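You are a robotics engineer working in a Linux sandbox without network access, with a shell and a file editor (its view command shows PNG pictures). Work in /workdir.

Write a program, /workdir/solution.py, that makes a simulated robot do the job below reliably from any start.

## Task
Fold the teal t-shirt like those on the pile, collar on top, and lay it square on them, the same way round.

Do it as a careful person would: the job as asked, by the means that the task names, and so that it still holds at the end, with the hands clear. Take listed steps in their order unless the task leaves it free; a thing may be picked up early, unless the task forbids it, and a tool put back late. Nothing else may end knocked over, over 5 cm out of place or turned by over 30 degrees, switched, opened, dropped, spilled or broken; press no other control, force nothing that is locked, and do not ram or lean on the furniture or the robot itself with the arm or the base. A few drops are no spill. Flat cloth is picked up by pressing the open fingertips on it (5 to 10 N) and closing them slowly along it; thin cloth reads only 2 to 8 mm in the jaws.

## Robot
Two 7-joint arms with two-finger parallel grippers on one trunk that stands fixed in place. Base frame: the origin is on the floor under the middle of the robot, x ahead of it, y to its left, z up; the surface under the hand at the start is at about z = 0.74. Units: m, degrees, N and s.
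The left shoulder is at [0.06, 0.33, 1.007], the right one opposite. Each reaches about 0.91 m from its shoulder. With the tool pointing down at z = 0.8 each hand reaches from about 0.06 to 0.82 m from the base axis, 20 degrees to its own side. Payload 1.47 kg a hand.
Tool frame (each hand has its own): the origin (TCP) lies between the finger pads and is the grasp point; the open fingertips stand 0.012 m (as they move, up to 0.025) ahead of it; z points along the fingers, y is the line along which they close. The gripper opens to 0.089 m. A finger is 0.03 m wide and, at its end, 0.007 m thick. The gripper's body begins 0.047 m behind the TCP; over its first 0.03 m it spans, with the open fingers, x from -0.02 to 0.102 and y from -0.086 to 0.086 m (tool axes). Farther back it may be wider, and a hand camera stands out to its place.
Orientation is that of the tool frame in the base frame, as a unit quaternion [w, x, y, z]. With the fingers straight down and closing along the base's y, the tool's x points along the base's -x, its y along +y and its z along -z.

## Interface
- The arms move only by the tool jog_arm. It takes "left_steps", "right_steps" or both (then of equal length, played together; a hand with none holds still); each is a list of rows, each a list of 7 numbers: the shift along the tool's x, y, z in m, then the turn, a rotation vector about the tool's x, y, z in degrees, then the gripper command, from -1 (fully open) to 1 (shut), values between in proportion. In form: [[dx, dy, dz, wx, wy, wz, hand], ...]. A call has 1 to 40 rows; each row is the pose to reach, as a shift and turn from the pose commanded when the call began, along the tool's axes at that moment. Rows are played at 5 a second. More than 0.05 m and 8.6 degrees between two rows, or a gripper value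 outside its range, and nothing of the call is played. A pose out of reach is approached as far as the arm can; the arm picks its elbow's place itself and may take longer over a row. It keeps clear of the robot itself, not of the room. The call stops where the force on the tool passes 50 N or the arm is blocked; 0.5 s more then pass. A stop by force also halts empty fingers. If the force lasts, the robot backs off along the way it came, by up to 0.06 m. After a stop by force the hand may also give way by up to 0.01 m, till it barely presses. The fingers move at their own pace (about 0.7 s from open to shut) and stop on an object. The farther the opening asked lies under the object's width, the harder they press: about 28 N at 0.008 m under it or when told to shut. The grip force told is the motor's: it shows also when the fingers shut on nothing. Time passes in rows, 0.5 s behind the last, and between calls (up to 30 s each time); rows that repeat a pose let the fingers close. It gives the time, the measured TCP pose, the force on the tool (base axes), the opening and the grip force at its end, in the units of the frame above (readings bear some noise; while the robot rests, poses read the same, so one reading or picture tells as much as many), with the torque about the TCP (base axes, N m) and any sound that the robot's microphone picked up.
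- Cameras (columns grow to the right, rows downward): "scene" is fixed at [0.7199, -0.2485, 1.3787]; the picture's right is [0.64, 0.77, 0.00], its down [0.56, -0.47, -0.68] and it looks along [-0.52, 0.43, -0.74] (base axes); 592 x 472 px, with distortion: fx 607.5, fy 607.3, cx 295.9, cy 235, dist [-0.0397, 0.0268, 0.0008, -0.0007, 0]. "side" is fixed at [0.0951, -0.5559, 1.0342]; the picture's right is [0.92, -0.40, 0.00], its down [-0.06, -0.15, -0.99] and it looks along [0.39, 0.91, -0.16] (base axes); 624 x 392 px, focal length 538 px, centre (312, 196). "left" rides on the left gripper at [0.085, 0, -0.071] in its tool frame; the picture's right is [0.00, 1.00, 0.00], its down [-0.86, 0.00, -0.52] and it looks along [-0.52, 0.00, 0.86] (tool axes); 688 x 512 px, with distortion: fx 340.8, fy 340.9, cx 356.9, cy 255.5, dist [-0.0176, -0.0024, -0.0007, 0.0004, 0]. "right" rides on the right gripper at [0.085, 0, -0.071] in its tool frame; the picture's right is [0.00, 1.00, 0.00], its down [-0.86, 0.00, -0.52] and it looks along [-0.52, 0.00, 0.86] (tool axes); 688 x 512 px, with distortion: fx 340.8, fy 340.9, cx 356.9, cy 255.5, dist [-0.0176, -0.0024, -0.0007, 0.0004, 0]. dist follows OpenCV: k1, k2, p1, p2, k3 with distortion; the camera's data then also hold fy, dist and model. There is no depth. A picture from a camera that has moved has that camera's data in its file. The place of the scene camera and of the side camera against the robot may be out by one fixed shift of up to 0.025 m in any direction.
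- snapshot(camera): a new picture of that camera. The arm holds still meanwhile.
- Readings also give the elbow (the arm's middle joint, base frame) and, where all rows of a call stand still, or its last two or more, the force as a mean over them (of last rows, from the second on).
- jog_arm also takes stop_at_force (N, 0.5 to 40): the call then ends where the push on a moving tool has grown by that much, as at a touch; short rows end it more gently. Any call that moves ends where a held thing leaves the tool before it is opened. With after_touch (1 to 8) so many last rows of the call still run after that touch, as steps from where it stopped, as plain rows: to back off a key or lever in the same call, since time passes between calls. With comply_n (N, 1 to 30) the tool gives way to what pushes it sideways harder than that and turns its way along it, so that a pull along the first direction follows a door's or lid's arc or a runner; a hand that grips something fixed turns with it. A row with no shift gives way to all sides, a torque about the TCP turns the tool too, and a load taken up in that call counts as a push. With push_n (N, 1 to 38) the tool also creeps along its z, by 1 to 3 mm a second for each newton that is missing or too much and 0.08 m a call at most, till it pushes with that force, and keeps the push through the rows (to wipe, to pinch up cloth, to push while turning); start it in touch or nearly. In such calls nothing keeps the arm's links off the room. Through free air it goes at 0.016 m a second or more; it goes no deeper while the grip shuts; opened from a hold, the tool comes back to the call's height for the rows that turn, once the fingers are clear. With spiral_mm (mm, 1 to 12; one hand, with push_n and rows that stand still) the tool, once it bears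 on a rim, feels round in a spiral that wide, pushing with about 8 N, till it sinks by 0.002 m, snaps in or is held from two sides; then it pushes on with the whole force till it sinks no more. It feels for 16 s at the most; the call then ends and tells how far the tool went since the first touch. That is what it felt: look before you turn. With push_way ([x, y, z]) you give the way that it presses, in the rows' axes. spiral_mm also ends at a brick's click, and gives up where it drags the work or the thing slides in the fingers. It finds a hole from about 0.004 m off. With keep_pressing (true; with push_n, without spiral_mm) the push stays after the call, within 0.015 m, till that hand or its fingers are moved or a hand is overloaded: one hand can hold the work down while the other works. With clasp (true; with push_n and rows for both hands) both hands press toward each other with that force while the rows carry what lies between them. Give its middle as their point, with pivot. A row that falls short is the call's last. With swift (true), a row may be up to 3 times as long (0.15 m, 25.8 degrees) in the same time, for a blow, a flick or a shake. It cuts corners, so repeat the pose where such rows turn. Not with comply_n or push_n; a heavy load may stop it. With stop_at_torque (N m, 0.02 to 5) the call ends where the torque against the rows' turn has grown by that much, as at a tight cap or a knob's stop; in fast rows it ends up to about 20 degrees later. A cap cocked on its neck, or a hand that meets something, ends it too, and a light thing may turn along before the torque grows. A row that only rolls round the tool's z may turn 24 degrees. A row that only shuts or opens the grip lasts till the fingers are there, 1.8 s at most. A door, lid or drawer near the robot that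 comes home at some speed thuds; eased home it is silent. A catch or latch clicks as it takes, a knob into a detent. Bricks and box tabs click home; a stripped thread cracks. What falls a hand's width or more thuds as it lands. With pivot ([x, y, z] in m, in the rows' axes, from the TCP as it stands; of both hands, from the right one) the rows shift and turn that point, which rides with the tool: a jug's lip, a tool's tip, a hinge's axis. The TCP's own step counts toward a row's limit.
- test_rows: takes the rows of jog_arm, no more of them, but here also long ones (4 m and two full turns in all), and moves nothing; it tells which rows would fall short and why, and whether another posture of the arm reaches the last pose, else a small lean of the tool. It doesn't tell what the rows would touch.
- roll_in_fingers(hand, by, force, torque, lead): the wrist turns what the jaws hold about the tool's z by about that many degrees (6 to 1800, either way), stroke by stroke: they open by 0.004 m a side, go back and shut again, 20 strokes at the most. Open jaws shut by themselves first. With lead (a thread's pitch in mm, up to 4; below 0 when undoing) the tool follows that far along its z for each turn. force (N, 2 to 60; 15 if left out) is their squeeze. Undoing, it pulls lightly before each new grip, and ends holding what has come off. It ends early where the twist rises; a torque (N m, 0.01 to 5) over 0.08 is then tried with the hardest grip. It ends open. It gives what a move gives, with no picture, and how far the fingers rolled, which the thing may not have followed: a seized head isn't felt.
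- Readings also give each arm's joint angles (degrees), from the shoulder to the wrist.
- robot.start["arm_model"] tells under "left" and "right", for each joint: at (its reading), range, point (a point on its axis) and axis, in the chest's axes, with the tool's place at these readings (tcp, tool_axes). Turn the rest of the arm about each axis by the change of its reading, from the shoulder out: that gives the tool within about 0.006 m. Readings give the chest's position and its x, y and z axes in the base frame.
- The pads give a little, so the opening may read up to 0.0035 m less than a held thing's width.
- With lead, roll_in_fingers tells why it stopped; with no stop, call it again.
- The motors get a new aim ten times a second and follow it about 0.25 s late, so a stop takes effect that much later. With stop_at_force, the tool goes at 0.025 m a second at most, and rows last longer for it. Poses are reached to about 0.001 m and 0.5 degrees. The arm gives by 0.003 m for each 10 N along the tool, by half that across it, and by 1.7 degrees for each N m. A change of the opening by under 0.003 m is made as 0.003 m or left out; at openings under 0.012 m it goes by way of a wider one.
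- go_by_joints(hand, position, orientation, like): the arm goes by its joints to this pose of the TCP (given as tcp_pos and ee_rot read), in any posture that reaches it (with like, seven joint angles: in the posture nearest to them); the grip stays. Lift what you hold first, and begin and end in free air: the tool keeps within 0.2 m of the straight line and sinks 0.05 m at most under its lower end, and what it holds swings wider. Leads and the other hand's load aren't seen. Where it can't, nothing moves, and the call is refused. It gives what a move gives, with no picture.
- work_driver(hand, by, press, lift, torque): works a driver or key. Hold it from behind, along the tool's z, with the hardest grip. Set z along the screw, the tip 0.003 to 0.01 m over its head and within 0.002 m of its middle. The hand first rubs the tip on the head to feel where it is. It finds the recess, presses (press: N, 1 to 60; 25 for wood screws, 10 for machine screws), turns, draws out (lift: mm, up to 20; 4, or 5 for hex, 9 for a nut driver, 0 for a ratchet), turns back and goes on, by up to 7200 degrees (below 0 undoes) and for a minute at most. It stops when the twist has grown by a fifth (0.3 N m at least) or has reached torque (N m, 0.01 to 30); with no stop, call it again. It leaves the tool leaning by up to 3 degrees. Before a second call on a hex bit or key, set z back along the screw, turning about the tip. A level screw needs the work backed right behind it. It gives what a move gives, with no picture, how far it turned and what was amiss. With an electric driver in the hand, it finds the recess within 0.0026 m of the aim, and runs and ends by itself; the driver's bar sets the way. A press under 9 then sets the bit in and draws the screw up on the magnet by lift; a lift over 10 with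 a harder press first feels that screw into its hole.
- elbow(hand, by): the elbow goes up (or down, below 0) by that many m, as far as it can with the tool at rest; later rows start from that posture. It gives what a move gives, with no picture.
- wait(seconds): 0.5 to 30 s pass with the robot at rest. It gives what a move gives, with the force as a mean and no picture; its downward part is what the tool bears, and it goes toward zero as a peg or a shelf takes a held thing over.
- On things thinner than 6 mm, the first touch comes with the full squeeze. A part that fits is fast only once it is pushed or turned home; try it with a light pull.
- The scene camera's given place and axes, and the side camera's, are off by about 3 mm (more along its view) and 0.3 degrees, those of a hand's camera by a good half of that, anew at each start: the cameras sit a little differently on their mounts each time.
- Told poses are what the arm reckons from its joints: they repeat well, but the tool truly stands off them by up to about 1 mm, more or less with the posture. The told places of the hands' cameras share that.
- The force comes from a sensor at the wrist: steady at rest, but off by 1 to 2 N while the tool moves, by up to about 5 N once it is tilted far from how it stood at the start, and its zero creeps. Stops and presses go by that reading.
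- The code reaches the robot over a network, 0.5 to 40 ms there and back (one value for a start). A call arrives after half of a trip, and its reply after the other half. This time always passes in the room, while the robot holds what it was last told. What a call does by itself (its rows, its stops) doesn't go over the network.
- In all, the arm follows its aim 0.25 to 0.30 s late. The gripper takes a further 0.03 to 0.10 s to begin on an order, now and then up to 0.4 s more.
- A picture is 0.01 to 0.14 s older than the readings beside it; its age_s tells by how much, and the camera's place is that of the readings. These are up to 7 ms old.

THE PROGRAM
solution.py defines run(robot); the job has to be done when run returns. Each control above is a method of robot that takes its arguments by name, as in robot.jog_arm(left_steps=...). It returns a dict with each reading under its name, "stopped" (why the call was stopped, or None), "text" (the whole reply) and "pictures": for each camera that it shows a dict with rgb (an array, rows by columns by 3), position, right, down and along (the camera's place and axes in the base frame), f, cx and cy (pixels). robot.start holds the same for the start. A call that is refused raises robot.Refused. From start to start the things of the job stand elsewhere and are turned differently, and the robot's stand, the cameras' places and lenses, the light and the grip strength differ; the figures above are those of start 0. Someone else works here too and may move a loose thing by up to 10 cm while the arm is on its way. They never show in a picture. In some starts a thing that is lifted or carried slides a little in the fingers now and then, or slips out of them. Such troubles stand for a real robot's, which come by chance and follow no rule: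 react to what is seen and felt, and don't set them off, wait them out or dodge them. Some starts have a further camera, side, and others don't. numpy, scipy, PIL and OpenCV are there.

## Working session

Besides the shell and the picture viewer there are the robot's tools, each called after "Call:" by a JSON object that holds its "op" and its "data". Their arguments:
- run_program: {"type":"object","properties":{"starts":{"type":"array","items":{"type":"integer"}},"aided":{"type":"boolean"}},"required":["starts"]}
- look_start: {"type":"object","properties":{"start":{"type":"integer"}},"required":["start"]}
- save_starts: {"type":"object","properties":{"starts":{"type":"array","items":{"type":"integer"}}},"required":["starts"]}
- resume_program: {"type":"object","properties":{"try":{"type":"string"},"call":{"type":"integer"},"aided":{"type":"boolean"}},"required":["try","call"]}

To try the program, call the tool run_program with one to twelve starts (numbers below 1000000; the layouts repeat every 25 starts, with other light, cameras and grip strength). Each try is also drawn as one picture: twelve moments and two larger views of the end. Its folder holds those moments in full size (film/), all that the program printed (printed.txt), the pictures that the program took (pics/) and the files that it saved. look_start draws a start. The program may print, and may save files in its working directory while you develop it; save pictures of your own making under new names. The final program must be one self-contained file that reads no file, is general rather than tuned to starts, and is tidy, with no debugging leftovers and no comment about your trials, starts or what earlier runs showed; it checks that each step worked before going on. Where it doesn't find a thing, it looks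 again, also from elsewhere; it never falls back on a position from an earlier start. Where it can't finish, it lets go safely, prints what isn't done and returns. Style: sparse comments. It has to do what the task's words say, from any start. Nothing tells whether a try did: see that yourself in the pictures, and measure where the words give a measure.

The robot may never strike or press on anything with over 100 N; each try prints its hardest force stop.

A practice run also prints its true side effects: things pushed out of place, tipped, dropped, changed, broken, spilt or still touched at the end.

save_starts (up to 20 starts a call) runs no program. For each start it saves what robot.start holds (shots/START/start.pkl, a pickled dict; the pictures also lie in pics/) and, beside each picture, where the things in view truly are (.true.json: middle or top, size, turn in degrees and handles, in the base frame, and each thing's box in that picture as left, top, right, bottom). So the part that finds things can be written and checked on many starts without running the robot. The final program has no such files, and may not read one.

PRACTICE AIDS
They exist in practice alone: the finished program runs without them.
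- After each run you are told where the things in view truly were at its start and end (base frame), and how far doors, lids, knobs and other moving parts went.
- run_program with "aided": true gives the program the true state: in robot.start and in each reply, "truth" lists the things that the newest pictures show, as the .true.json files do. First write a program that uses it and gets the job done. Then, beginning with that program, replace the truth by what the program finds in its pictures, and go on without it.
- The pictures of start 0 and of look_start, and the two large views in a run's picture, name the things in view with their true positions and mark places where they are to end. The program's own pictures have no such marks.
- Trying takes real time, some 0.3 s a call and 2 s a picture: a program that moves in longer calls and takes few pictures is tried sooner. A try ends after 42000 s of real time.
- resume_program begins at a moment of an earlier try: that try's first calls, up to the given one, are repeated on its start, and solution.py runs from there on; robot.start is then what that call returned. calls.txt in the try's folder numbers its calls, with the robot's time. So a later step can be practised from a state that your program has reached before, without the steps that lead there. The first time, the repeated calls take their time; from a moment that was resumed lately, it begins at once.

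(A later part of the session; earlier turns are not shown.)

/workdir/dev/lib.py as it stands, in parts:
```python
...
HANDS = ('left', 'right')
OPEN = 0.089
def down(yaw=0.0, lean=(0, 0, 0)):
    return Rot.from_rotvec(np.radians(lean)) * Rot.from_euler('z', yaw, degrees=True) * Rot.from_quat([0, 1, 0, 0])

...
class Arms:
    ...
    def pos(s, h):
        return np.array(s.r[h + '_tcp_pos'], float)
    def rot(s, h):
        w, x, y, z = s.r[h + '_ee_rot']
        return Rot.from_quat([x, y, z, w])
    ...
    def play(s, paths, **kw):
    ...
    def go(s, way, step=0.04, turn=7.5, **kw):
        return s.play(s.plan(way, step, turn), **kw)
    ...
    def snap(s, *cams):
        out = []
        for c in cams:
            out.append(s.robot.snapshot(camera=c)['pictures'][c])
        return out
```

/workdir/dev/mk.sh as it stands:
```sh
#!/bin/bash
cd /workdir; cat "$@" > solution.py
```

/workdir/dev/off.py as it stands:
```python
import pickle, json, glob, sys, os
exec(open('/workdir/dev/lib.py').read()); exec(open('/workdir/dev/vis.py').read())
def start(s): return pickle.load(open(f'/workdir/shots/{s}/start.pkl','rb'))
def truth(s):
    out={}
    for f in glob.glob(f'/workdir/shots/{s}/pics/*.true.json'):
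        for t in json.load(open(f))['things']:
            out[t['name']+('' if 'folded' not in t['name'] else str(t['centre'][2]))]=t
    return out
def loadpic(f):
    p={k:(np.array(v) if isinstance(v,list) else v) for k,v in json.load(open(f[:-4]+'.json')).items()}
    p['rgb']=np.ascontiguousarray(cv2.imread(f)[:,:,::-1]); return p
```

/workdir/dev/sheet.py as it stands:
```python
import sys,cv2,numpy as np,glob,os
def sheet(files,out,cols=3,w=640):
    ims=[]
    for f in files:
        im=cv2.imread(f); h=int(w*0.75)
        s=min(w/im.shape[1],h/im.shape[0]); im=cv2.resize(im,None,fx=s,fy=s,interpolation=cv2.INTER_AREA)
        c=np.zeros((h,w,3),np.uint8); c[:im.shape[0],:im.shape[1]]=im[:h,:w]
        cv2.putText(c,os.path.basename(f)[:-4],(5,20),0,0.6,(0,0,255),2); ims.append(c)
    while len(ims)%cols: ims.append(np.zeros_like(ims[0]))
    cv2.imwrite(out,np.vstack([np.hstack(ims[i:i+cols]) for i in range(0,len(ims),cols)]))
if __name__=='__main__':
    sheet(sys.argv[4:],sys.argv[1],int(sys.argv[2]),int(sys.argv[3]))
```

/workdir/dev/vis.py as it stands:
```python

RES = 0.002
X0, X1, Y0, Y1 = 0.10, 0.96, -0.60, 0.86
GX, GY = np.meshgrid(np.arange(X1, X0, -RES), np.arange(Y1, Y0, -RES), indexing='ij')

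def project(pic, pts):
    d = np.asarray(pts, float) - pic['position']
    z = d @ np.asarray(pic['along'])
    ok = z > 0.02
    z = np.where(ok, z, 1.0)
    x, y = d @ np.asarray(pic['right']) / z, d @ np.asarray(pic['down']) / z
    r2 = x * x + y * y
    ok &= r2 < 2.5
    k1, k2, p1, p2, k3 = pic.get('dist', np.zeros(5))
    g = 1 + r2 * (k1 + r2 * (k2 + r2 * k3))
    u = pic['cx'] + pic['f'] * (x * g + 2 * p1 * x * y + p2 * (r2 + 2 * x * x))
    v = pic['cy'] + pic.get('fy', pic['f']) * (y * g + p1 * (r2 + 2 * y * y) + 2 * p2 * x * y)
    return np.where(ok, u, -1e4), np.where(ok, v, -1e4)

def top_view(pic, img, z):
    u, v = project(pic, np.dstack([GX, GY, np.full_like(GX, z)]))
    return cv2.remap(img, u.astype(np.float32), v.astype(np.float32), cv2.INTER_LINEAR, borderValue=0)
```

View /workdir/my/s.png

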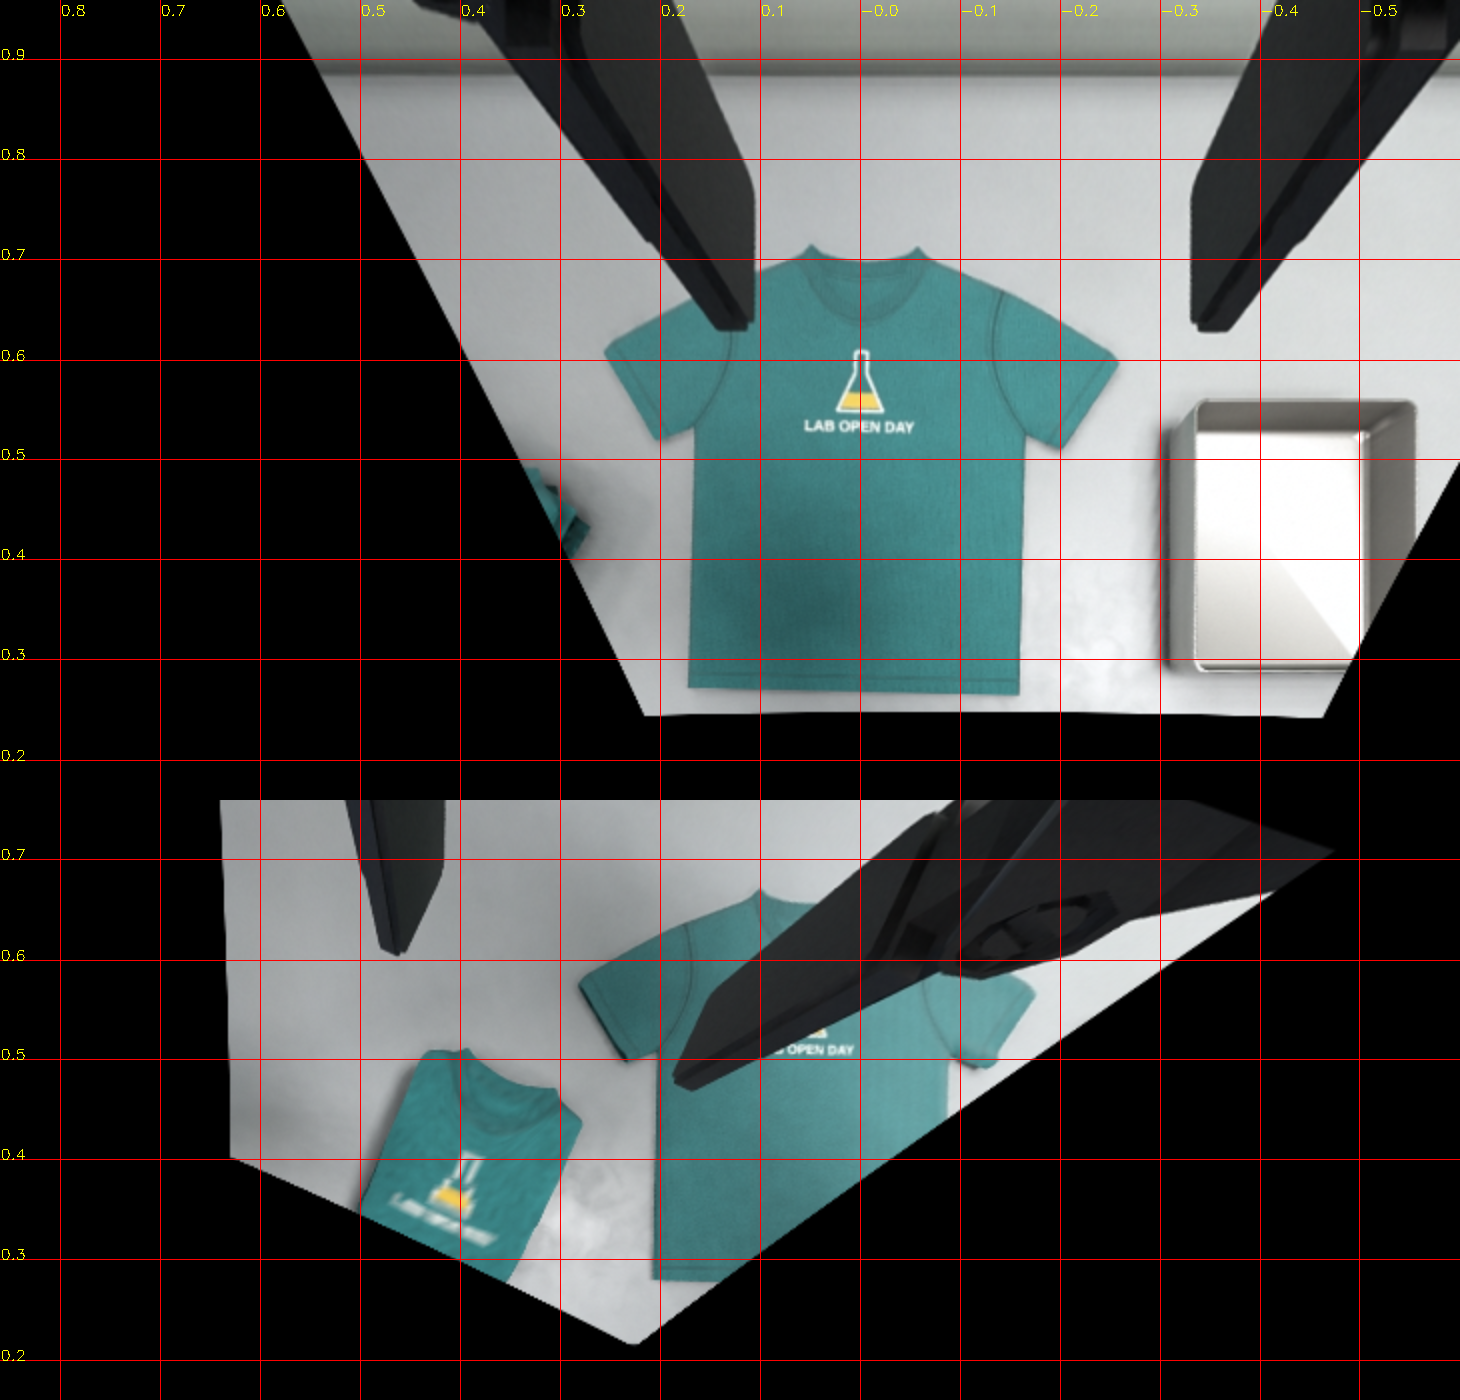

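```bash
cd /workdir; cat > dev/e2.py <<'EOF'

def Rz(d): return Rot.from_euler('z', d, degrees=True)
def pinch(a, hands, w0, n=5, force=7):
    paths = {h: [(a.pos(h), a.rot(h), w) for w in [w0] * 3 + list(np.linspace(w0, 0, n + 1)[1:]) + [0]] for h in hands}
    a.play(paths, push_n=force)
def run(robot):
    a = Arms(robot)
    T = [t for t in robot.start['truth'] if t['name'] == 'teal t-shirt'][0]
    t0 = time.time()
    def say(s):
        a.say('%s [%.0f]' % (s, time.time() - t0))
        print('     ', a.r['left_joint angles'], a.r['right_joint angles'])
    c = np.array(T['own_corners']); hem = (c[0] + c[1]) / 2; u = np.array(T['neck']) - hem; u[2] = 0; u /= np.linalg.norm(u)
    v = np.array([-u[1], u[0], 0]); yaw = np.degrees(np.arctan2(u[1], u[0]))
    P = lambda uu, vv, z: np.array([*(hem + uu * u + vv * v)[:2], z])
    W = 0.05
    pl, pr = P(0.02, -0.092, 0.771), P(0.40, -0.092, 0.771)
    a.go({'left': [((0.35, 0.15, 1.0), down(90), W), ((0.30, 0.05, 0.90), down(180 + yaw)), (pl + (0, 0, 0.05),)],
          'right': [((0.55, -0.2, 1.0), down(0), W), (pr + (0, 0, 0.1), down(yaw)), (pr + (0, 0, 0.05),)]}, step=0.045, turn=8.4)
    say('above')
    a.go({'left': [(pl,)], 'right': [(pr,)]}, step=0.02)
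    say('low')
    pinch(a, HANDS, W)
    say('pinched')
    a.snap('left', 'right')
    half = 0.19
    def line(cx, cy, z, ang, tilt=0):
        d = Rz(ang).apply([1, 0, 0]); c = np.array([cx, cy, z]); t = Rot.from_rotvec(np.radians(tilt) * d)
        return {'left': (c - half * d, t * down(180 + ang)), 'right': (c + half * d, t * down(ang))}
    def run_line(L, **k):
        L = [line(*l) for l in L]
        a.go({h: [l[h] for l in L] for h in HANDS}, **k)
    c = (pl + pr) / 2
    run_line([(c[0], c[1] + 0.01, 0.85, yaw), (c[0] - 0.02, c[1] + 0.04, 0.96, yaw)], step=0.03)
    say('lifted')
    a.snap('side', 'scene', 'left')
    run_line([(0.44, -0.03, 1.05, -15), (0.40, -0.02, 1.12, -30), (0.36, -0.01, 1.13, -45), (0.32, 0, 1.13, -60), (0.28, 0, 1.13, -75), (0.25, 0, 1.13, -90)], step=0.03)
    say('hanging')
    a.snap('side', 'scene')
    run_line([(0.25, 0, 1.10, -90), (0.43, 0, 0.93, -90, -10)], step=0.025)
    say('half')
    a.snap('side', 'scene')
    run_line([(0.60, 0, 0.772, -90, -35)], step=0.025)
    say('down')
    a.snap('side', 'scene', 'left', 'right')
    a.go({h: [(None, None, 0.025)] for h in HANDS})
    a.go({h: [(a.pos(h) + (0.03, 0, 0.04),), (a.pos(h) + (0.0, 0, 0.12),)] for h in HANDS}, step=0.02)
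    say('released')
    a.snap('side', 'scene')
    a.go({'left': [((0.40, 0.25, 1.15), down(20), OPEN)], 'right': [((0.40, -0.1, 1.15), down(0), OPEN)]}, step=0.045, turn=8.4)
    a.snap('left', 'right')
    say('end')
EOF
dev/mk.sh dev/lib.py dev/e2.py
```

```text
(no output)
```

Call:
{"op": "run_program", "data": {"starts": [0,4], "aided": true}}

```text
start 0: the program ran to its end; ended at 38 s after 27 calls; force stops 0; side effects: none; picture: runs/004_start0/film.png
truly, at the start (base frame, m): teal t-shirt middle [0.502, 0.006, 0.742], its own corners (two of the hem, then the upper outer ends) [[0.274, 0.177, 0.742], [0.267, -0.156, 0.742], [0.611, -0.249, 0.743], [0.622, 0.255, 0.743]], the middle of its top edge [0.705, 0.001, 0.742], 100% lying open; folded teal t-shirt middle [0.401, 0.39, 0.771], turned -115.0 degrees; folded teal t-shirt middle [0.4, 0.399, 0.75], turned -117.0 degrees; steriliser tin middle [0.413, -0.405, 0.765], turned -90.0 degrees
truly, at the end (base frame, m): teal t-shirt middle [0.486, -0.022, 0.744], its own corners (two of the hem, then the upper outer ends) [[0.358, 0.209, 0.742], [0.537, 0.208, 0.751], [0.447, -0.139, 0.749], [0.274, -0.132, 0.742]], the middle of its top edge [0.517, -0.221, 0.742], 76% lying open; folded teal t-shirt middle [0.401, 0.39, 0.771], turned -115.0 degrees; folded teal t-shirt middle [0.4, 0.399, 0.75], turned -117.0 degrees
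above [4] t=6.6 | l [ 0.2887 -0.0809  0.8215] F[-0.3 -0.1  0.3] o0.0501 g0 | r [ 0.6685 -0.0906  0.8206] F[0.1 0.  0.6] o0.0501 g0
      [24.9, 15.9, 36.6, 126.9, -14.3, 41.4, 69.9] [35.0, 46.9, -19.9, 75.3, 16.5, 60.8, -166.3]
low [6] t=8.0 | l [ 0.2881 -0.082   0.7707] F[-0.1  0.4  0.2] o0.0501 g0 | r [ 0.6684 -0.0899  0.7709] F[0.1 0.1 0.2] o0.0501 g0
      [28.6, 23.2, 32.1, 127.3, -21.4, 35.0, 75.0] [35.3, 51.3, -19.9, 76.5, 18.7, 55.4, -167.0]
pinched [96] t=16.4 | l [ 0.2894 -0.0838  0.7672] F[-0.2 -0.1  7.3] o0.0059 g3 | r [ 0.6701 -0.0884  0.7671] F[-0.4  0.1  7.8] o0.0036 g28
      [29.3, 23.7, 31.2, 127.3, -22.3, 33.9, 75.8] [34.9, 51.7, -19.2, 76.4, 18.5, 54.5, -166.9]
lifted [127] t=19.2 | l [ 0.2682 -0.0413  0.9556] F[ 0.  -0.2  0. ] o0.0039 g27 | r [ 0.6481 -0.0505  0.9533] F[-0.4  0.   0.5] o0.0036 g28
      [21.4, -9.3, 37.7, 126.8, 6.3, 61.1, 54.4] [37.6, 40.8, -20.4, 63.0, 13.3, 78.8, -159.6]
hanging [181] t=24.7 | l [0.251  0.191  1.1299] F[-0.6 -0.6  0.1] o0.0039 g28 | r [ 0.2503 -0.1905  1.1313] F[-0.2  0.9  0.3] o0.0036 g28
      [44.6, -44.7, -4.7, 126.5, -3.2, 98.2, -49.3] [44.9, -44.8, -4.8, 126.4, -3.2, 98.3, -49.0]
half [219] t=28.6 | l [0.4293 0.1891 0.9306] F[ 0.  -0.3  0. ] o0.0039 g28 | r [ 0.4304 -0.1901  0.9303] F[ 0.1  0.  -0.1] o0.0036 g28
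      [42.6, -5.0, -23.0, 126.8, 1.7, 67.1, -70.7] [44.3, -5.0, -24.6, 126.9, 1.1, 66.8, -70.9]
down [249] t=31.4 | l [0.5987 0.1894 0.7708] F[-0.1  0.   0.7] o0.0039 g28 | r [ 0.5982 -0.1905  0.7707] F[-0.4  0.2  1. ] o0.0036 g28
      [19.4, 66.3, -17.8, 48.3, 20.5, 102.4, -85.3] [19.7, 66.3, -19.0, 48.5, 21.6, 102.7, -85.4]
released [266] t=33.8 | l [0.6151 0.1898 0.7939] F[ 0.4  0.5 -0.2] o0.0249 g0 | r [ 0.6141 -0.1913  0.7932] F[ 0.1 -0.5  0.8] o0.0244 g0
      [13.1, 79.2, -13.0, 19.2, 18.6, 116.6, -80.2] [13.5, 77.5, -13.3, 22.8, 18.8, 115.3, -80.8]
end [271] t=37.9 | l [0.4007 0.2489 1.1497] F[ 0.   0.  -0.1] o0.0888 g0 | r [ 0.4009 -0.0983  1.1497] F[-0.1 -0.2  0.4] o0.0885 g0
      [35.4, -23.5, -16.1, 108.7, -6.4, 94.0, -139.8] [37.8, -10.6, -2.9, 98.2, -0.9, 92.5, -145.0]

start 4: the program ran to its end; ended at 37 s after 27 calls; force stops 0; side effects: none; picture: runs/004_start4/film.png
truly, at the start (base frame, m): teal t-shirt middle [0.431, 0.027, 0.742], its own corners (two of the hem, then the upper outer ends) [[0.199, 0.193, 0.742], [0.2, -0.14, 0.742], [0.547, -0.225, 0.743], [0.545, 0.279, 0.743]], the middle of its top edge [0.634, 0.027, 0.742], 100% lying open; steriliser tin middle [0.413, -0.405, 0.765], turned -90.0 degrees; folded teal t-shirt middle [0.538, 0.421, 0.771], turned -85.0 degrees; folded teal t-shirt middle [0.539, 0.427, 0.75], turned -88.0 degrees
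truly, at the end (base frame, m): teal t-shirt middle [0.488, -0.023, 0.744], its own corners (two of the hem, then the upper outer ends) [[0.359, 0.206, 0.742], [0.536, 0.206, 0.751], [0.45, -0.141, 0.749], [0.275, -0.134, 0.742]], the middle of its top edge [0.521, -0.222, 0.742], 76% lying open; folded teal t-shirt middle [0.538, 0.421, 0.771], turned -85.0 degrees
above [4] t=6.6 | l [ 0.2196 -0.0649  0.8209] F[ 0.  -0.2 -0.1] o0.0500 g0 | r [ 0.5991 -0.0648  0.8213] F[0.3 0.  0.1] o0.0500 g0
      [24.9, 7.8, 42.9, 136.9, -8.8, 37.8, 74.5] [57.1, 41.5, -39.2, 92.6, 30.0, 57.0, -172.0]
low [6] t=7.9 | l [ 0.2194 -0.0656  0.7711] F[ 0.  -0.1  0.1] o0.0500 g0 | r [ 0.5997 -0.0646  0.7708] F[0.1 0.2 0. ] o0.0500 g0
      [29.0, 16.9, 37.5, 137.3, -20.3, 30.9, 82.8] [50.4, 43.8, -29.6, 93.8, 26.7, 49.8, -170.1]
pinched [88] t=16.3 | l [ 0.2209 -0.0669  0.7671] F[0.7 0.  6.5] o0.0041 g28 | r [ 0.6014 -0.0638  0.7671] F[-1.   0.4  7. ] o0.0044 g10
      [29.7, 17.6, 36.5, 137.2, -21.4, 29.9, 83.5] [49.7, 44.2, -28.9, 93.5, 26.9, 49.2, -170.2]
lifted [109] t=18.2 | l [ 0.1992 -0.0241  0.9562] F[ 0.6  0.2 -0.3] o0.0041 g28 | r [ 0.5779 -0.0246  0.9549] F[ 0.  -0.4 -0.7] o0.0044 g9
      [26.1, -21.1, 38.8, 135.0, 14.9, 62.8, 56.1] [55.2, 30.0, -32.7, 83.0, 16.2, 71.9, -159.2]
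hanging [154] t=23.0 | l [0.2504 0.1887 1.1317] F[-0.1 -0.3  0. ] o0.0041 g29 | r [ 0.2502 -0.1897  1.1305] F[ 0.2 -0.2 -0.5] o0.0044 g9
      [46.0, -44.5, -5.1, 126.1, -3.6, 98.4, -47.9] [57.9, -46.0, -11.3, 126.3, -8.4, 99.1, -41.6]
half [189] t=26.8 | l [0.4302 0.1874 0.9308] F[ 0.  -0.5  0.1] o0.0041 g28 | r [ 0.4286 -0.1896  0.9296] F[ 0.2 -0.3 -0.6] o0.0044 g9
      [44.3, -5.0, -24.5, 126.8, 1.5, 66.8, -70.9] [60.7, -6.0, -40.8, 126.9, -0.1, 67.1, -69.1]
down [224] t=30.2 | l [0.5981 0.1899 0.7708] F[-0.5  0.4  0.7] o0.0041 g27 | r [ 0.6014 -0.1903  0.7735] F[-0.1  0.3 -0.7] o0.0041 g9
      [20.2, 66.1, -19.4, 48.8, 21.5, 102.4, -85.7] [23.2, 68.6, -28.4, 46.2, 28.9, 105.0, -88.5]
released [246] t=33.4 | l [0.6148 0.1908 0.7934] F[-0.3  1.  -0.4] o0.0248 g0 | r [ 0.6169 -0.1917  0.794 ] F[ 0.2 -0.4 -0.5] o0.0252 g0
      [13.8, 79.3, -17.2, 19.3, 22.2, 116.9, -80.9] [15.2, 78.7, -23.6, 21.1, 27.5, 116.3, -82.7]
end [250] t=37.4 | l [0.3996 0.2501 1.1497] F[0.1 0.  0.2] o0.0887 g0 | r [ 0.3998 -0.0997  1.1504] F[ 0.2 -0.2 -0.1] o0.0887 g0
      [42.4, -24.8, -21.0, 108.8, -8.8, 94.5, -137.5] [55.2, -11.6, -17.9, 98.4, -3.8, 92.7, -142.3]
```

```bash
cd /workdir; ls runs; for d in $(ls -d runs/* | tail -2); do cut -c1-200 $d/printed.txt; done
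```

```text
003_start0
004_start0
004_start4
above [4] t=6.6 | l [ 0.2887 -0.0809  0.8215] F[-0.3 -0.1  0.3] o0.0501 g0 | r [ 0.6685 -0.0906  0.8206] F[0.1 0.  0.6] o0.0501 g0
      [24.9, 15.9, 36.6, 126.9, -14.3, 41.4, 69.9] [35.0, 46.9, -19.9, 75.3, 16.5, 60.8, -166.3]
low [6] t=8.0 | l [ 0.2881 -0.082   0.7707] F[-0.1  0.4  0.2] o0.0501 g0 | r [ 0.6684 -0.0899  0.7709] F[0.1 0.1 0.2] o0.0501 g0
      [28.6, 23.2, 32.1, 127.3, -21.4, 35.0, 75.0] [35.3, 51.3, -19.9, 76.5, 18.7, 55.4, -167.0]
pinched [96] t=16.4 | l [ 0.2894 -0.0838  0.7672] F[-0.2 -0.1  7.3] o0.0059 g3 | r [ 0.6701 -0.0884  0.7671] F[-0.4  0.1  7.8] o0.0036 g28
      [29.3, 23.7, 31.2, 127.3, -22.3, 33.9, 75.8] [34.9, 51.7, -19.2, 76.4, 18.5, 54.5, -166.9]
lifted [127] t=19.2 | l [ 0.2682 -0.0413  0.9556] F[ 0.  -0.2  0. ] o0.0039 g27 | r [ 0.6481 -0.0505  0.9533] F[-0.4  0.   0.5] o0.0036 g28
      [21.4, -9.3, 37.7, 126.8, 6.3, 61.1, 54.4] [37.6, 40.8, -20.4, 63.0, 13.3, 78.8, -159.6]
hanging [181] t=24.7 | l [0.251  0.191  1.1299] F[-0.6 -0.6  0.1] o0.0039 g28 | r [ 0.2503 -0.1905  1.1313] F[-0.2  0.9  0.3] o0.0036 g28
      [44.6, -44.7, -4.7, 126.5, -3.2, 98.2, -49.3] [44.9, -44.8, -4.8, 126.4, -3.2, 98.3, -49.0]
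half [219] t=28.6 | l [0.4293 0.1891 0.9306] F[ 0.  -0.3  0. ] o0.0039 g28 | r [ 0.4304 -0.1901  0.9303] F[ 0.1  0.  -0.1] o0.0036 g28
      [42.6, -5.0, -23.0, 126.8, 1.7, 67.1, -70.7] [44.3, -5.0, -24.6, 126.9, 1.1, 66.8, -70.9]
down [249] t=31.4 | l [0.5987 0.1894 0.7708] F[-0.1  0.   0.7] o0.0039 g28 | r [ 0.5982 -0.1905  0.7707] F[-0.4  0.2  1. ] o0.0036 g28
      [19.4, 66.3, -17.8, 48.3, 20.5, 102.4, -85.3] [19.7, 66.3, -19.0, 48.5, 21.6, 102.7, -85.4]
released [266] t=33.8 | l [0.6151 0.1898 0.7939] F[ 0.4  0.5 -0.2] o0.0249 g0 | r [ 0.6141 -0.1913  0.7932] F[ 0.1 -0.5  0.8] o0.0244 g0
      [13.1, 79.2, -13.0, 19.2, 18.6, 116.6, -80.2] [13.5, 77.5, -13.3, 22.8, 18.8, 115.3, -80.8]
end [271] t=37.9 | l [0.4007 0.2489 1.1497] F[ 0.   0.  -0.1] o0.0888 g0 | r [ 0.4009 -0.0983  1.1497] F[-0.1 -0.2  0.4] o0.0885 g0
      [35.4, -23.5, -16.1, 108.7, -6.4, 94.0, -139.8] [37.8, -10.6, -2.9, 98.2, -0.9, 92.5, -145.0]
above [4] t=6.6 | l [ 0.2196 -0.0649  0.8209] F[ 0.  -0.2 -0.1] o0.0500 g0 | r [ 0.5991 -0.0648  0.8213] F[0.3 0.  0.1] o0.0500 g0
      [24.9, 7.8, 42.9, 136.9, -8.8, 37.8, 74.5] [57.1, 41.5, -39.2, 92.6, 30.0, 57.0, -172.0]
low [6] t=7.9 | l [ 0.2194 -0.0656  0.7711] F[ 0.  -0.1  0.1] o0.0500 g0 | r [ 0.5997 -0.0646  0.7708] F[0.1 0.2 0. ] o0.0500 g0
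      [29.0, 16.9, 37.5, 137.3, -20.3, 30.9, 82.8] [50.4, 43.8, -29.6, 93.8, 26.7, 49.8, -170.1]
pinched [88] t=16.3 | l [ 0.2209 -0.0669  0.7671] F[0.7 0.  6.5] o0.0041 g28 | r [ 0.6014 -0.0638  0.7671] F[-1.   0.4  7. ] o0.0044 g10
      [29.7, 17.6, 36.5, 137.2, -21.4, 29.9, 83.5] [49.7, 44.2, -28.9, 93.5, 26.9, 49.2, -170.2]
lifted [109] t=18.2 | l [ 0.1992 -0.0241  0.9562] F[ 0.6  0.2 -0.3] o0.0041 g28 | r [ 0.5779 -0.0246  0.9549] F[ 0.  -0.4 -0.7] o0.0044 g9
      [26.1, -21.1, 38.8, 135.0, 14.9, 62.8, 56.1] [55.2, 30.0, -32.7, 83.0, 16.2, 71.9, -159.2]
hanging [154] t=23.0 | l [0.2504 0.1887 1.1317] F[-0.1 -0.3  0. ] o0.0041 g29 | r [ 0.2502 -0.1897  1.1305] F[ 0.2 -0.2 -0.5] o0.0044 g9
      [46.0, -44.5, -5.1, 126.1, -3.6, 98.4, -47.9] [57.9, -46.0, -11.3, 126.3, -8.4, 99.1, -41.6]
half [189] t=26.8 | l [0.4302 0.1874 0.9308] F[ 0.  -0.5  0.1] o0.0041 g28 | r [ 0.4286 -0.1896  0.9296] F[ 0.2 -0.3 -0.6] o0.0044 g9
      [44.3, -5.0, -24.5, 126.8, 1.5, 66.8, -70.9] [60.7, -6.0, -40.8, 126.9, -0.1, 67.1, -69.1]
down [224] t=30.2 | l [0.5981 0.1899 0.7708] F[-0.5  0.4  0.7] o0.0041 g27 | r [ 0.6014 -0.1903  0.7735] F[-0.1  0.3 -0.7] o0.0041 g9
      [20.2, 66.1, -19.4, 48.8, 21.5, 102.4, -85.7] [23.2, 68.6, -28.4, 46.2, 28.9, 105.0, -88.5]
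released [246] t=33.4 | l [0.6148 0.1908 0.7934] F[-0.3  1.  -0.4] o0.0248 g0 | r [ 0.6169 -0.1917  0.794 ] F[ 0.2 -0.4 -0.5] o0.0252 g0
      [13.8, 79.3, -17.2, 19.3, 22.2, 116.9, -80.9] [15.2, 78.7, -23.6, 21.1, 27.5, 116.3, -82.7]
end [250] t=37.4 | l [0.3996 0.2501 1.1497] F[0.1 0.  0.2] o0.0887 g0 | r [ 0.3998 -0.0997  1.1504] F[ 0.2 -0.2 -0.1] o0.0887 g0
      [42.4, -24.8, -21.0, 108.8, -8.8, 94.5, -137.5] [55.2, -11.6, -17.9, 98.4, -3.8, 92.7, -142.3]
```

```bash
cd /workdir/runs/004_start0/pics; ls *.png | tr '\n' ' '; python3 /workdir/dev/sheet.py /workdir/my/s.png 4 480 $(ls *.png | tail -n +5 | head -17 | grep -v -e 'xx' | sed -n '1,5p;6,14p;16,17p')
```

```text
000_left.png 000_right.png 000_scene.png 000_side.png 006_left.png 007_right.png 009_side.png 010_scene.png 011_left.png 014_side.png 015_scene.png 017_side.png 018_scene.png 020_side.png 021_scene.png 022_left.png 023_right.png 026_side.png 027_scene.png 029_left.png 030_right.png 
```

View /workdir/my/s.png

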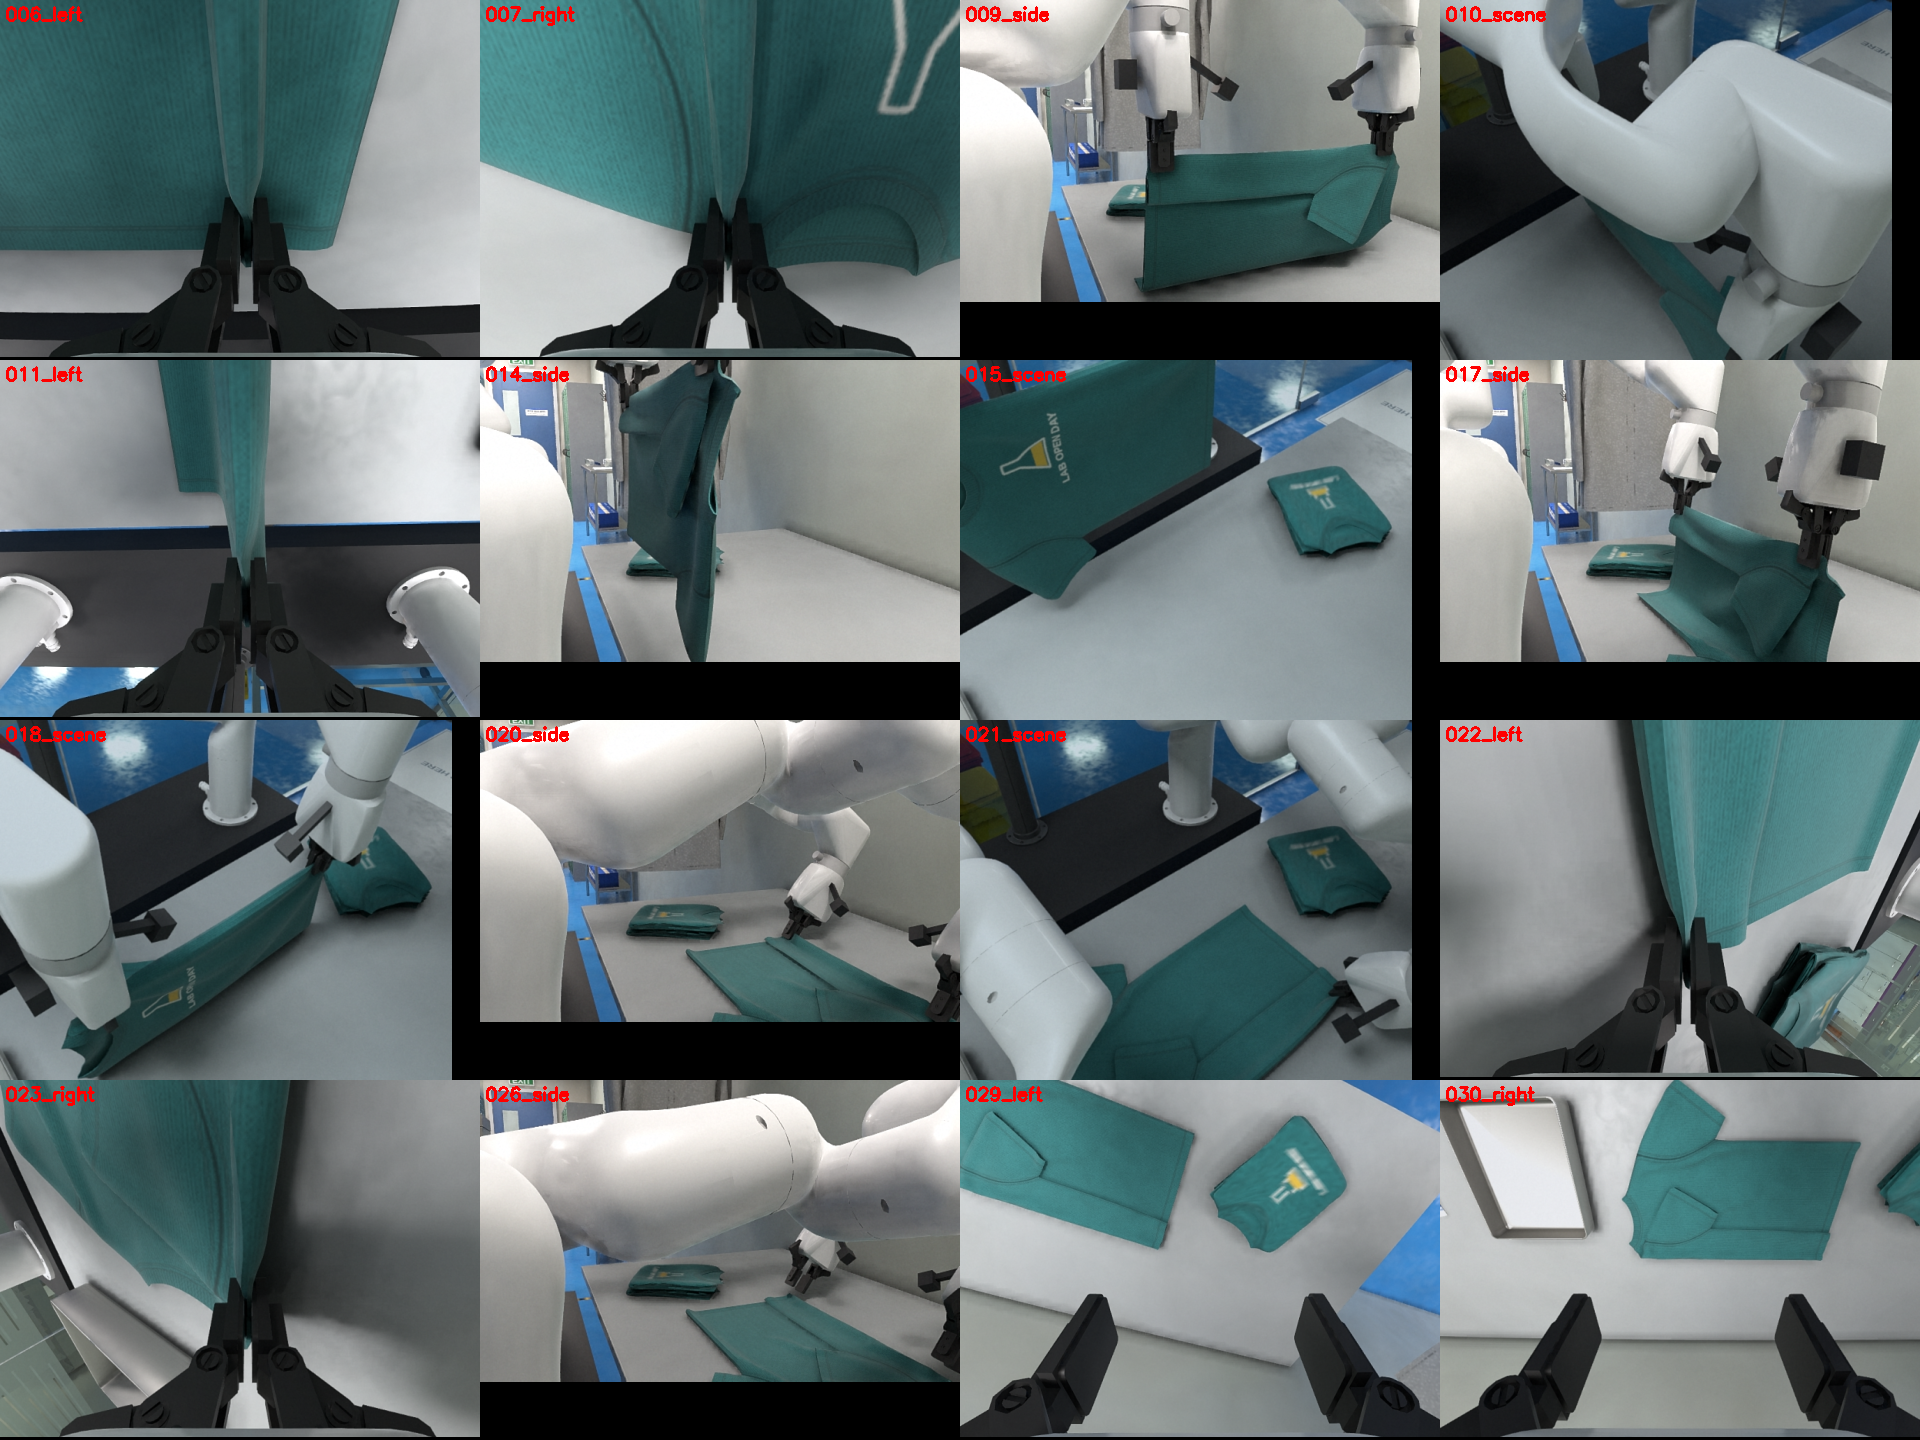

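```bash
cd /workdir; cat >> dev/off.py <<'EOF'
def rect(f,z=0.745,box=(0.15,0.75,-0.35,0.35),scale=1500,grid=0.05):
    p=loadpic(f) if isinstance(f,str) else f
    gx,gy=np.meshgrid(np.arange(box[1],box[0],-1/scale),np.arange(box[3],box[2],-1/scale),indexing='ij')
    u,v=project(p,np.dstack([gx,gy,np.full_like(gx,z)]))
    im=cv2.remap(p['rgb'],u.astype(np.float32),v.astype(np.float32),cv2.INTER_CUBIC)[:,:,::-1].copy()
    for x in np.arange(np.ceil(box[0]/grid)*grid,box[1],grid):
        r=int((box[1]-x)*scale); cv2.putText(im,'%.2f'%x,(0,r),0,0.45,(0,0,255))
        for y in np.arange(np.ceil(box[2]/grid)*grid,box[3],grid):
            c=int((box[3]-y)*scale); cv2.drawMarker(im,(c,r),(0,0,255),cv2.MARKER_CROSS,7)
    for y in np.arange(np.ceil(box[2]/grid)*grid,box[3],grid):
        cv2.putText(im,'%.2f'%y,(int((box[3]-y)*scale)-15,12),0,0.45,(0,0,255))
    return im
EOF
python3 - <<'EOF'
exec(open('/workdir/dev/off.py').read())
cv2.imwrite('my/s.png',np.hstack([rect(f'runs/004_start{s}/pics/030_right.png',box=(0.22,0.68,-0.3,0.28),scale=1400) for s in (0,4)]))
EOF
```

```text
Traceback (most recent call last):
  File "<stdin>", line 2, in <module>
  File "<string>", line 14, in rect
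  File "<string>", line 11, in loadpic
FileNotFoundError: [Errno 2] No such file or directory: 'runs/004_start4/pics/030_right.json'
```

View /workdir/my/s.png

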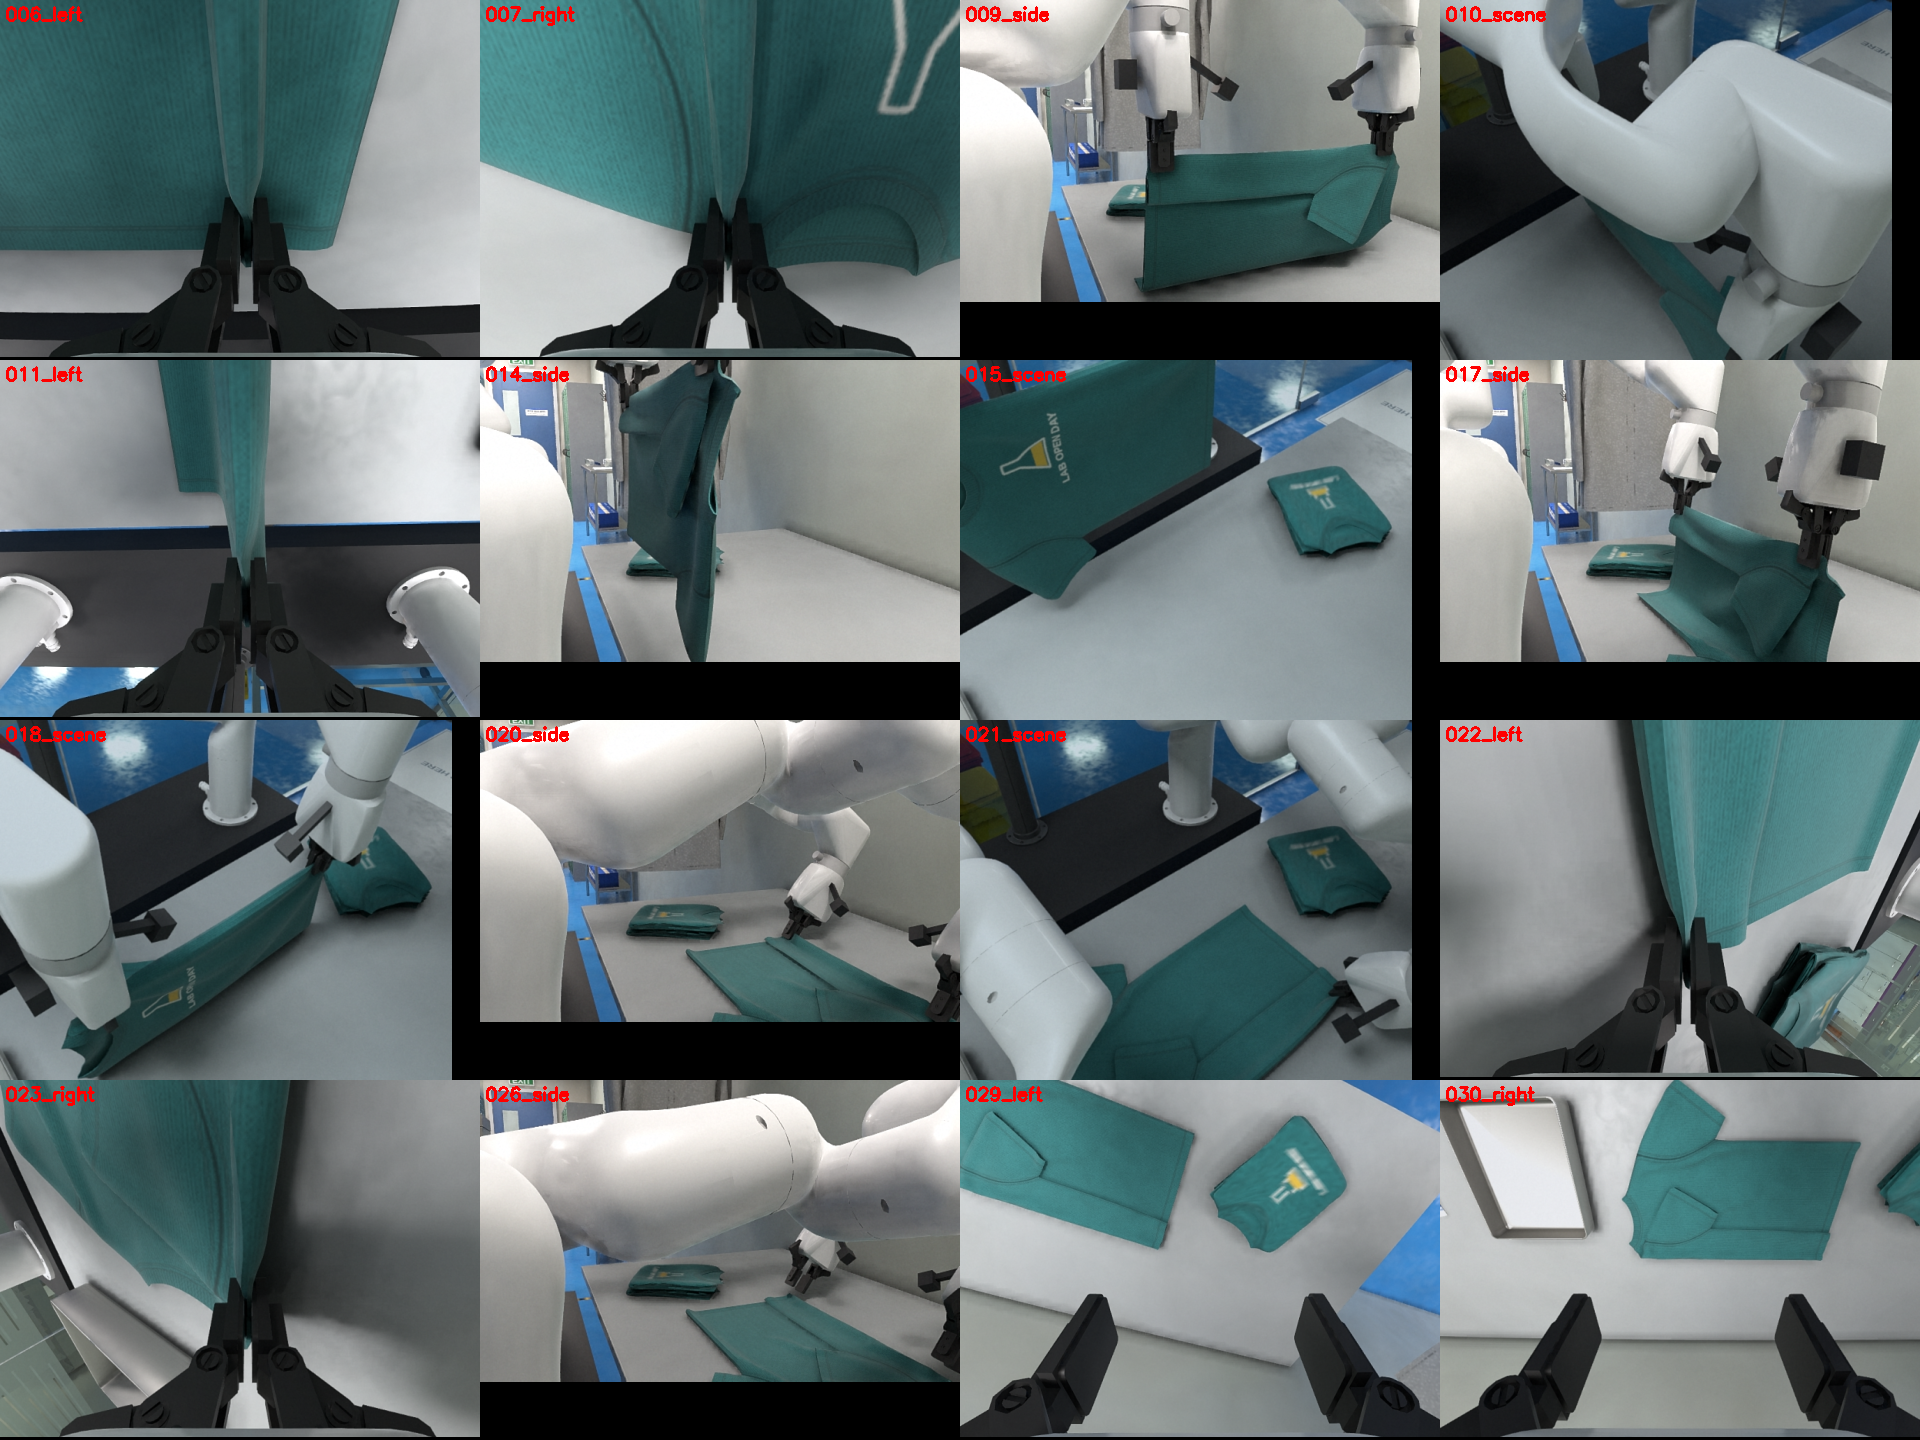

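```bash
cd /workdir; rm my/s.png; python3 - <<'EOF'
exec(open('/workdir/dev/off.py').read())
cv2.imwrite('my/s.png',np.hstack([rect(sorted(glob.glob(f'runs/004_start{s}/pics/*_right.png'))[-1],box=(0.22,0.68,-0.3,0.28),scale=1300) for s in (0,4)]))
EOF
```

```text
(no output)
```

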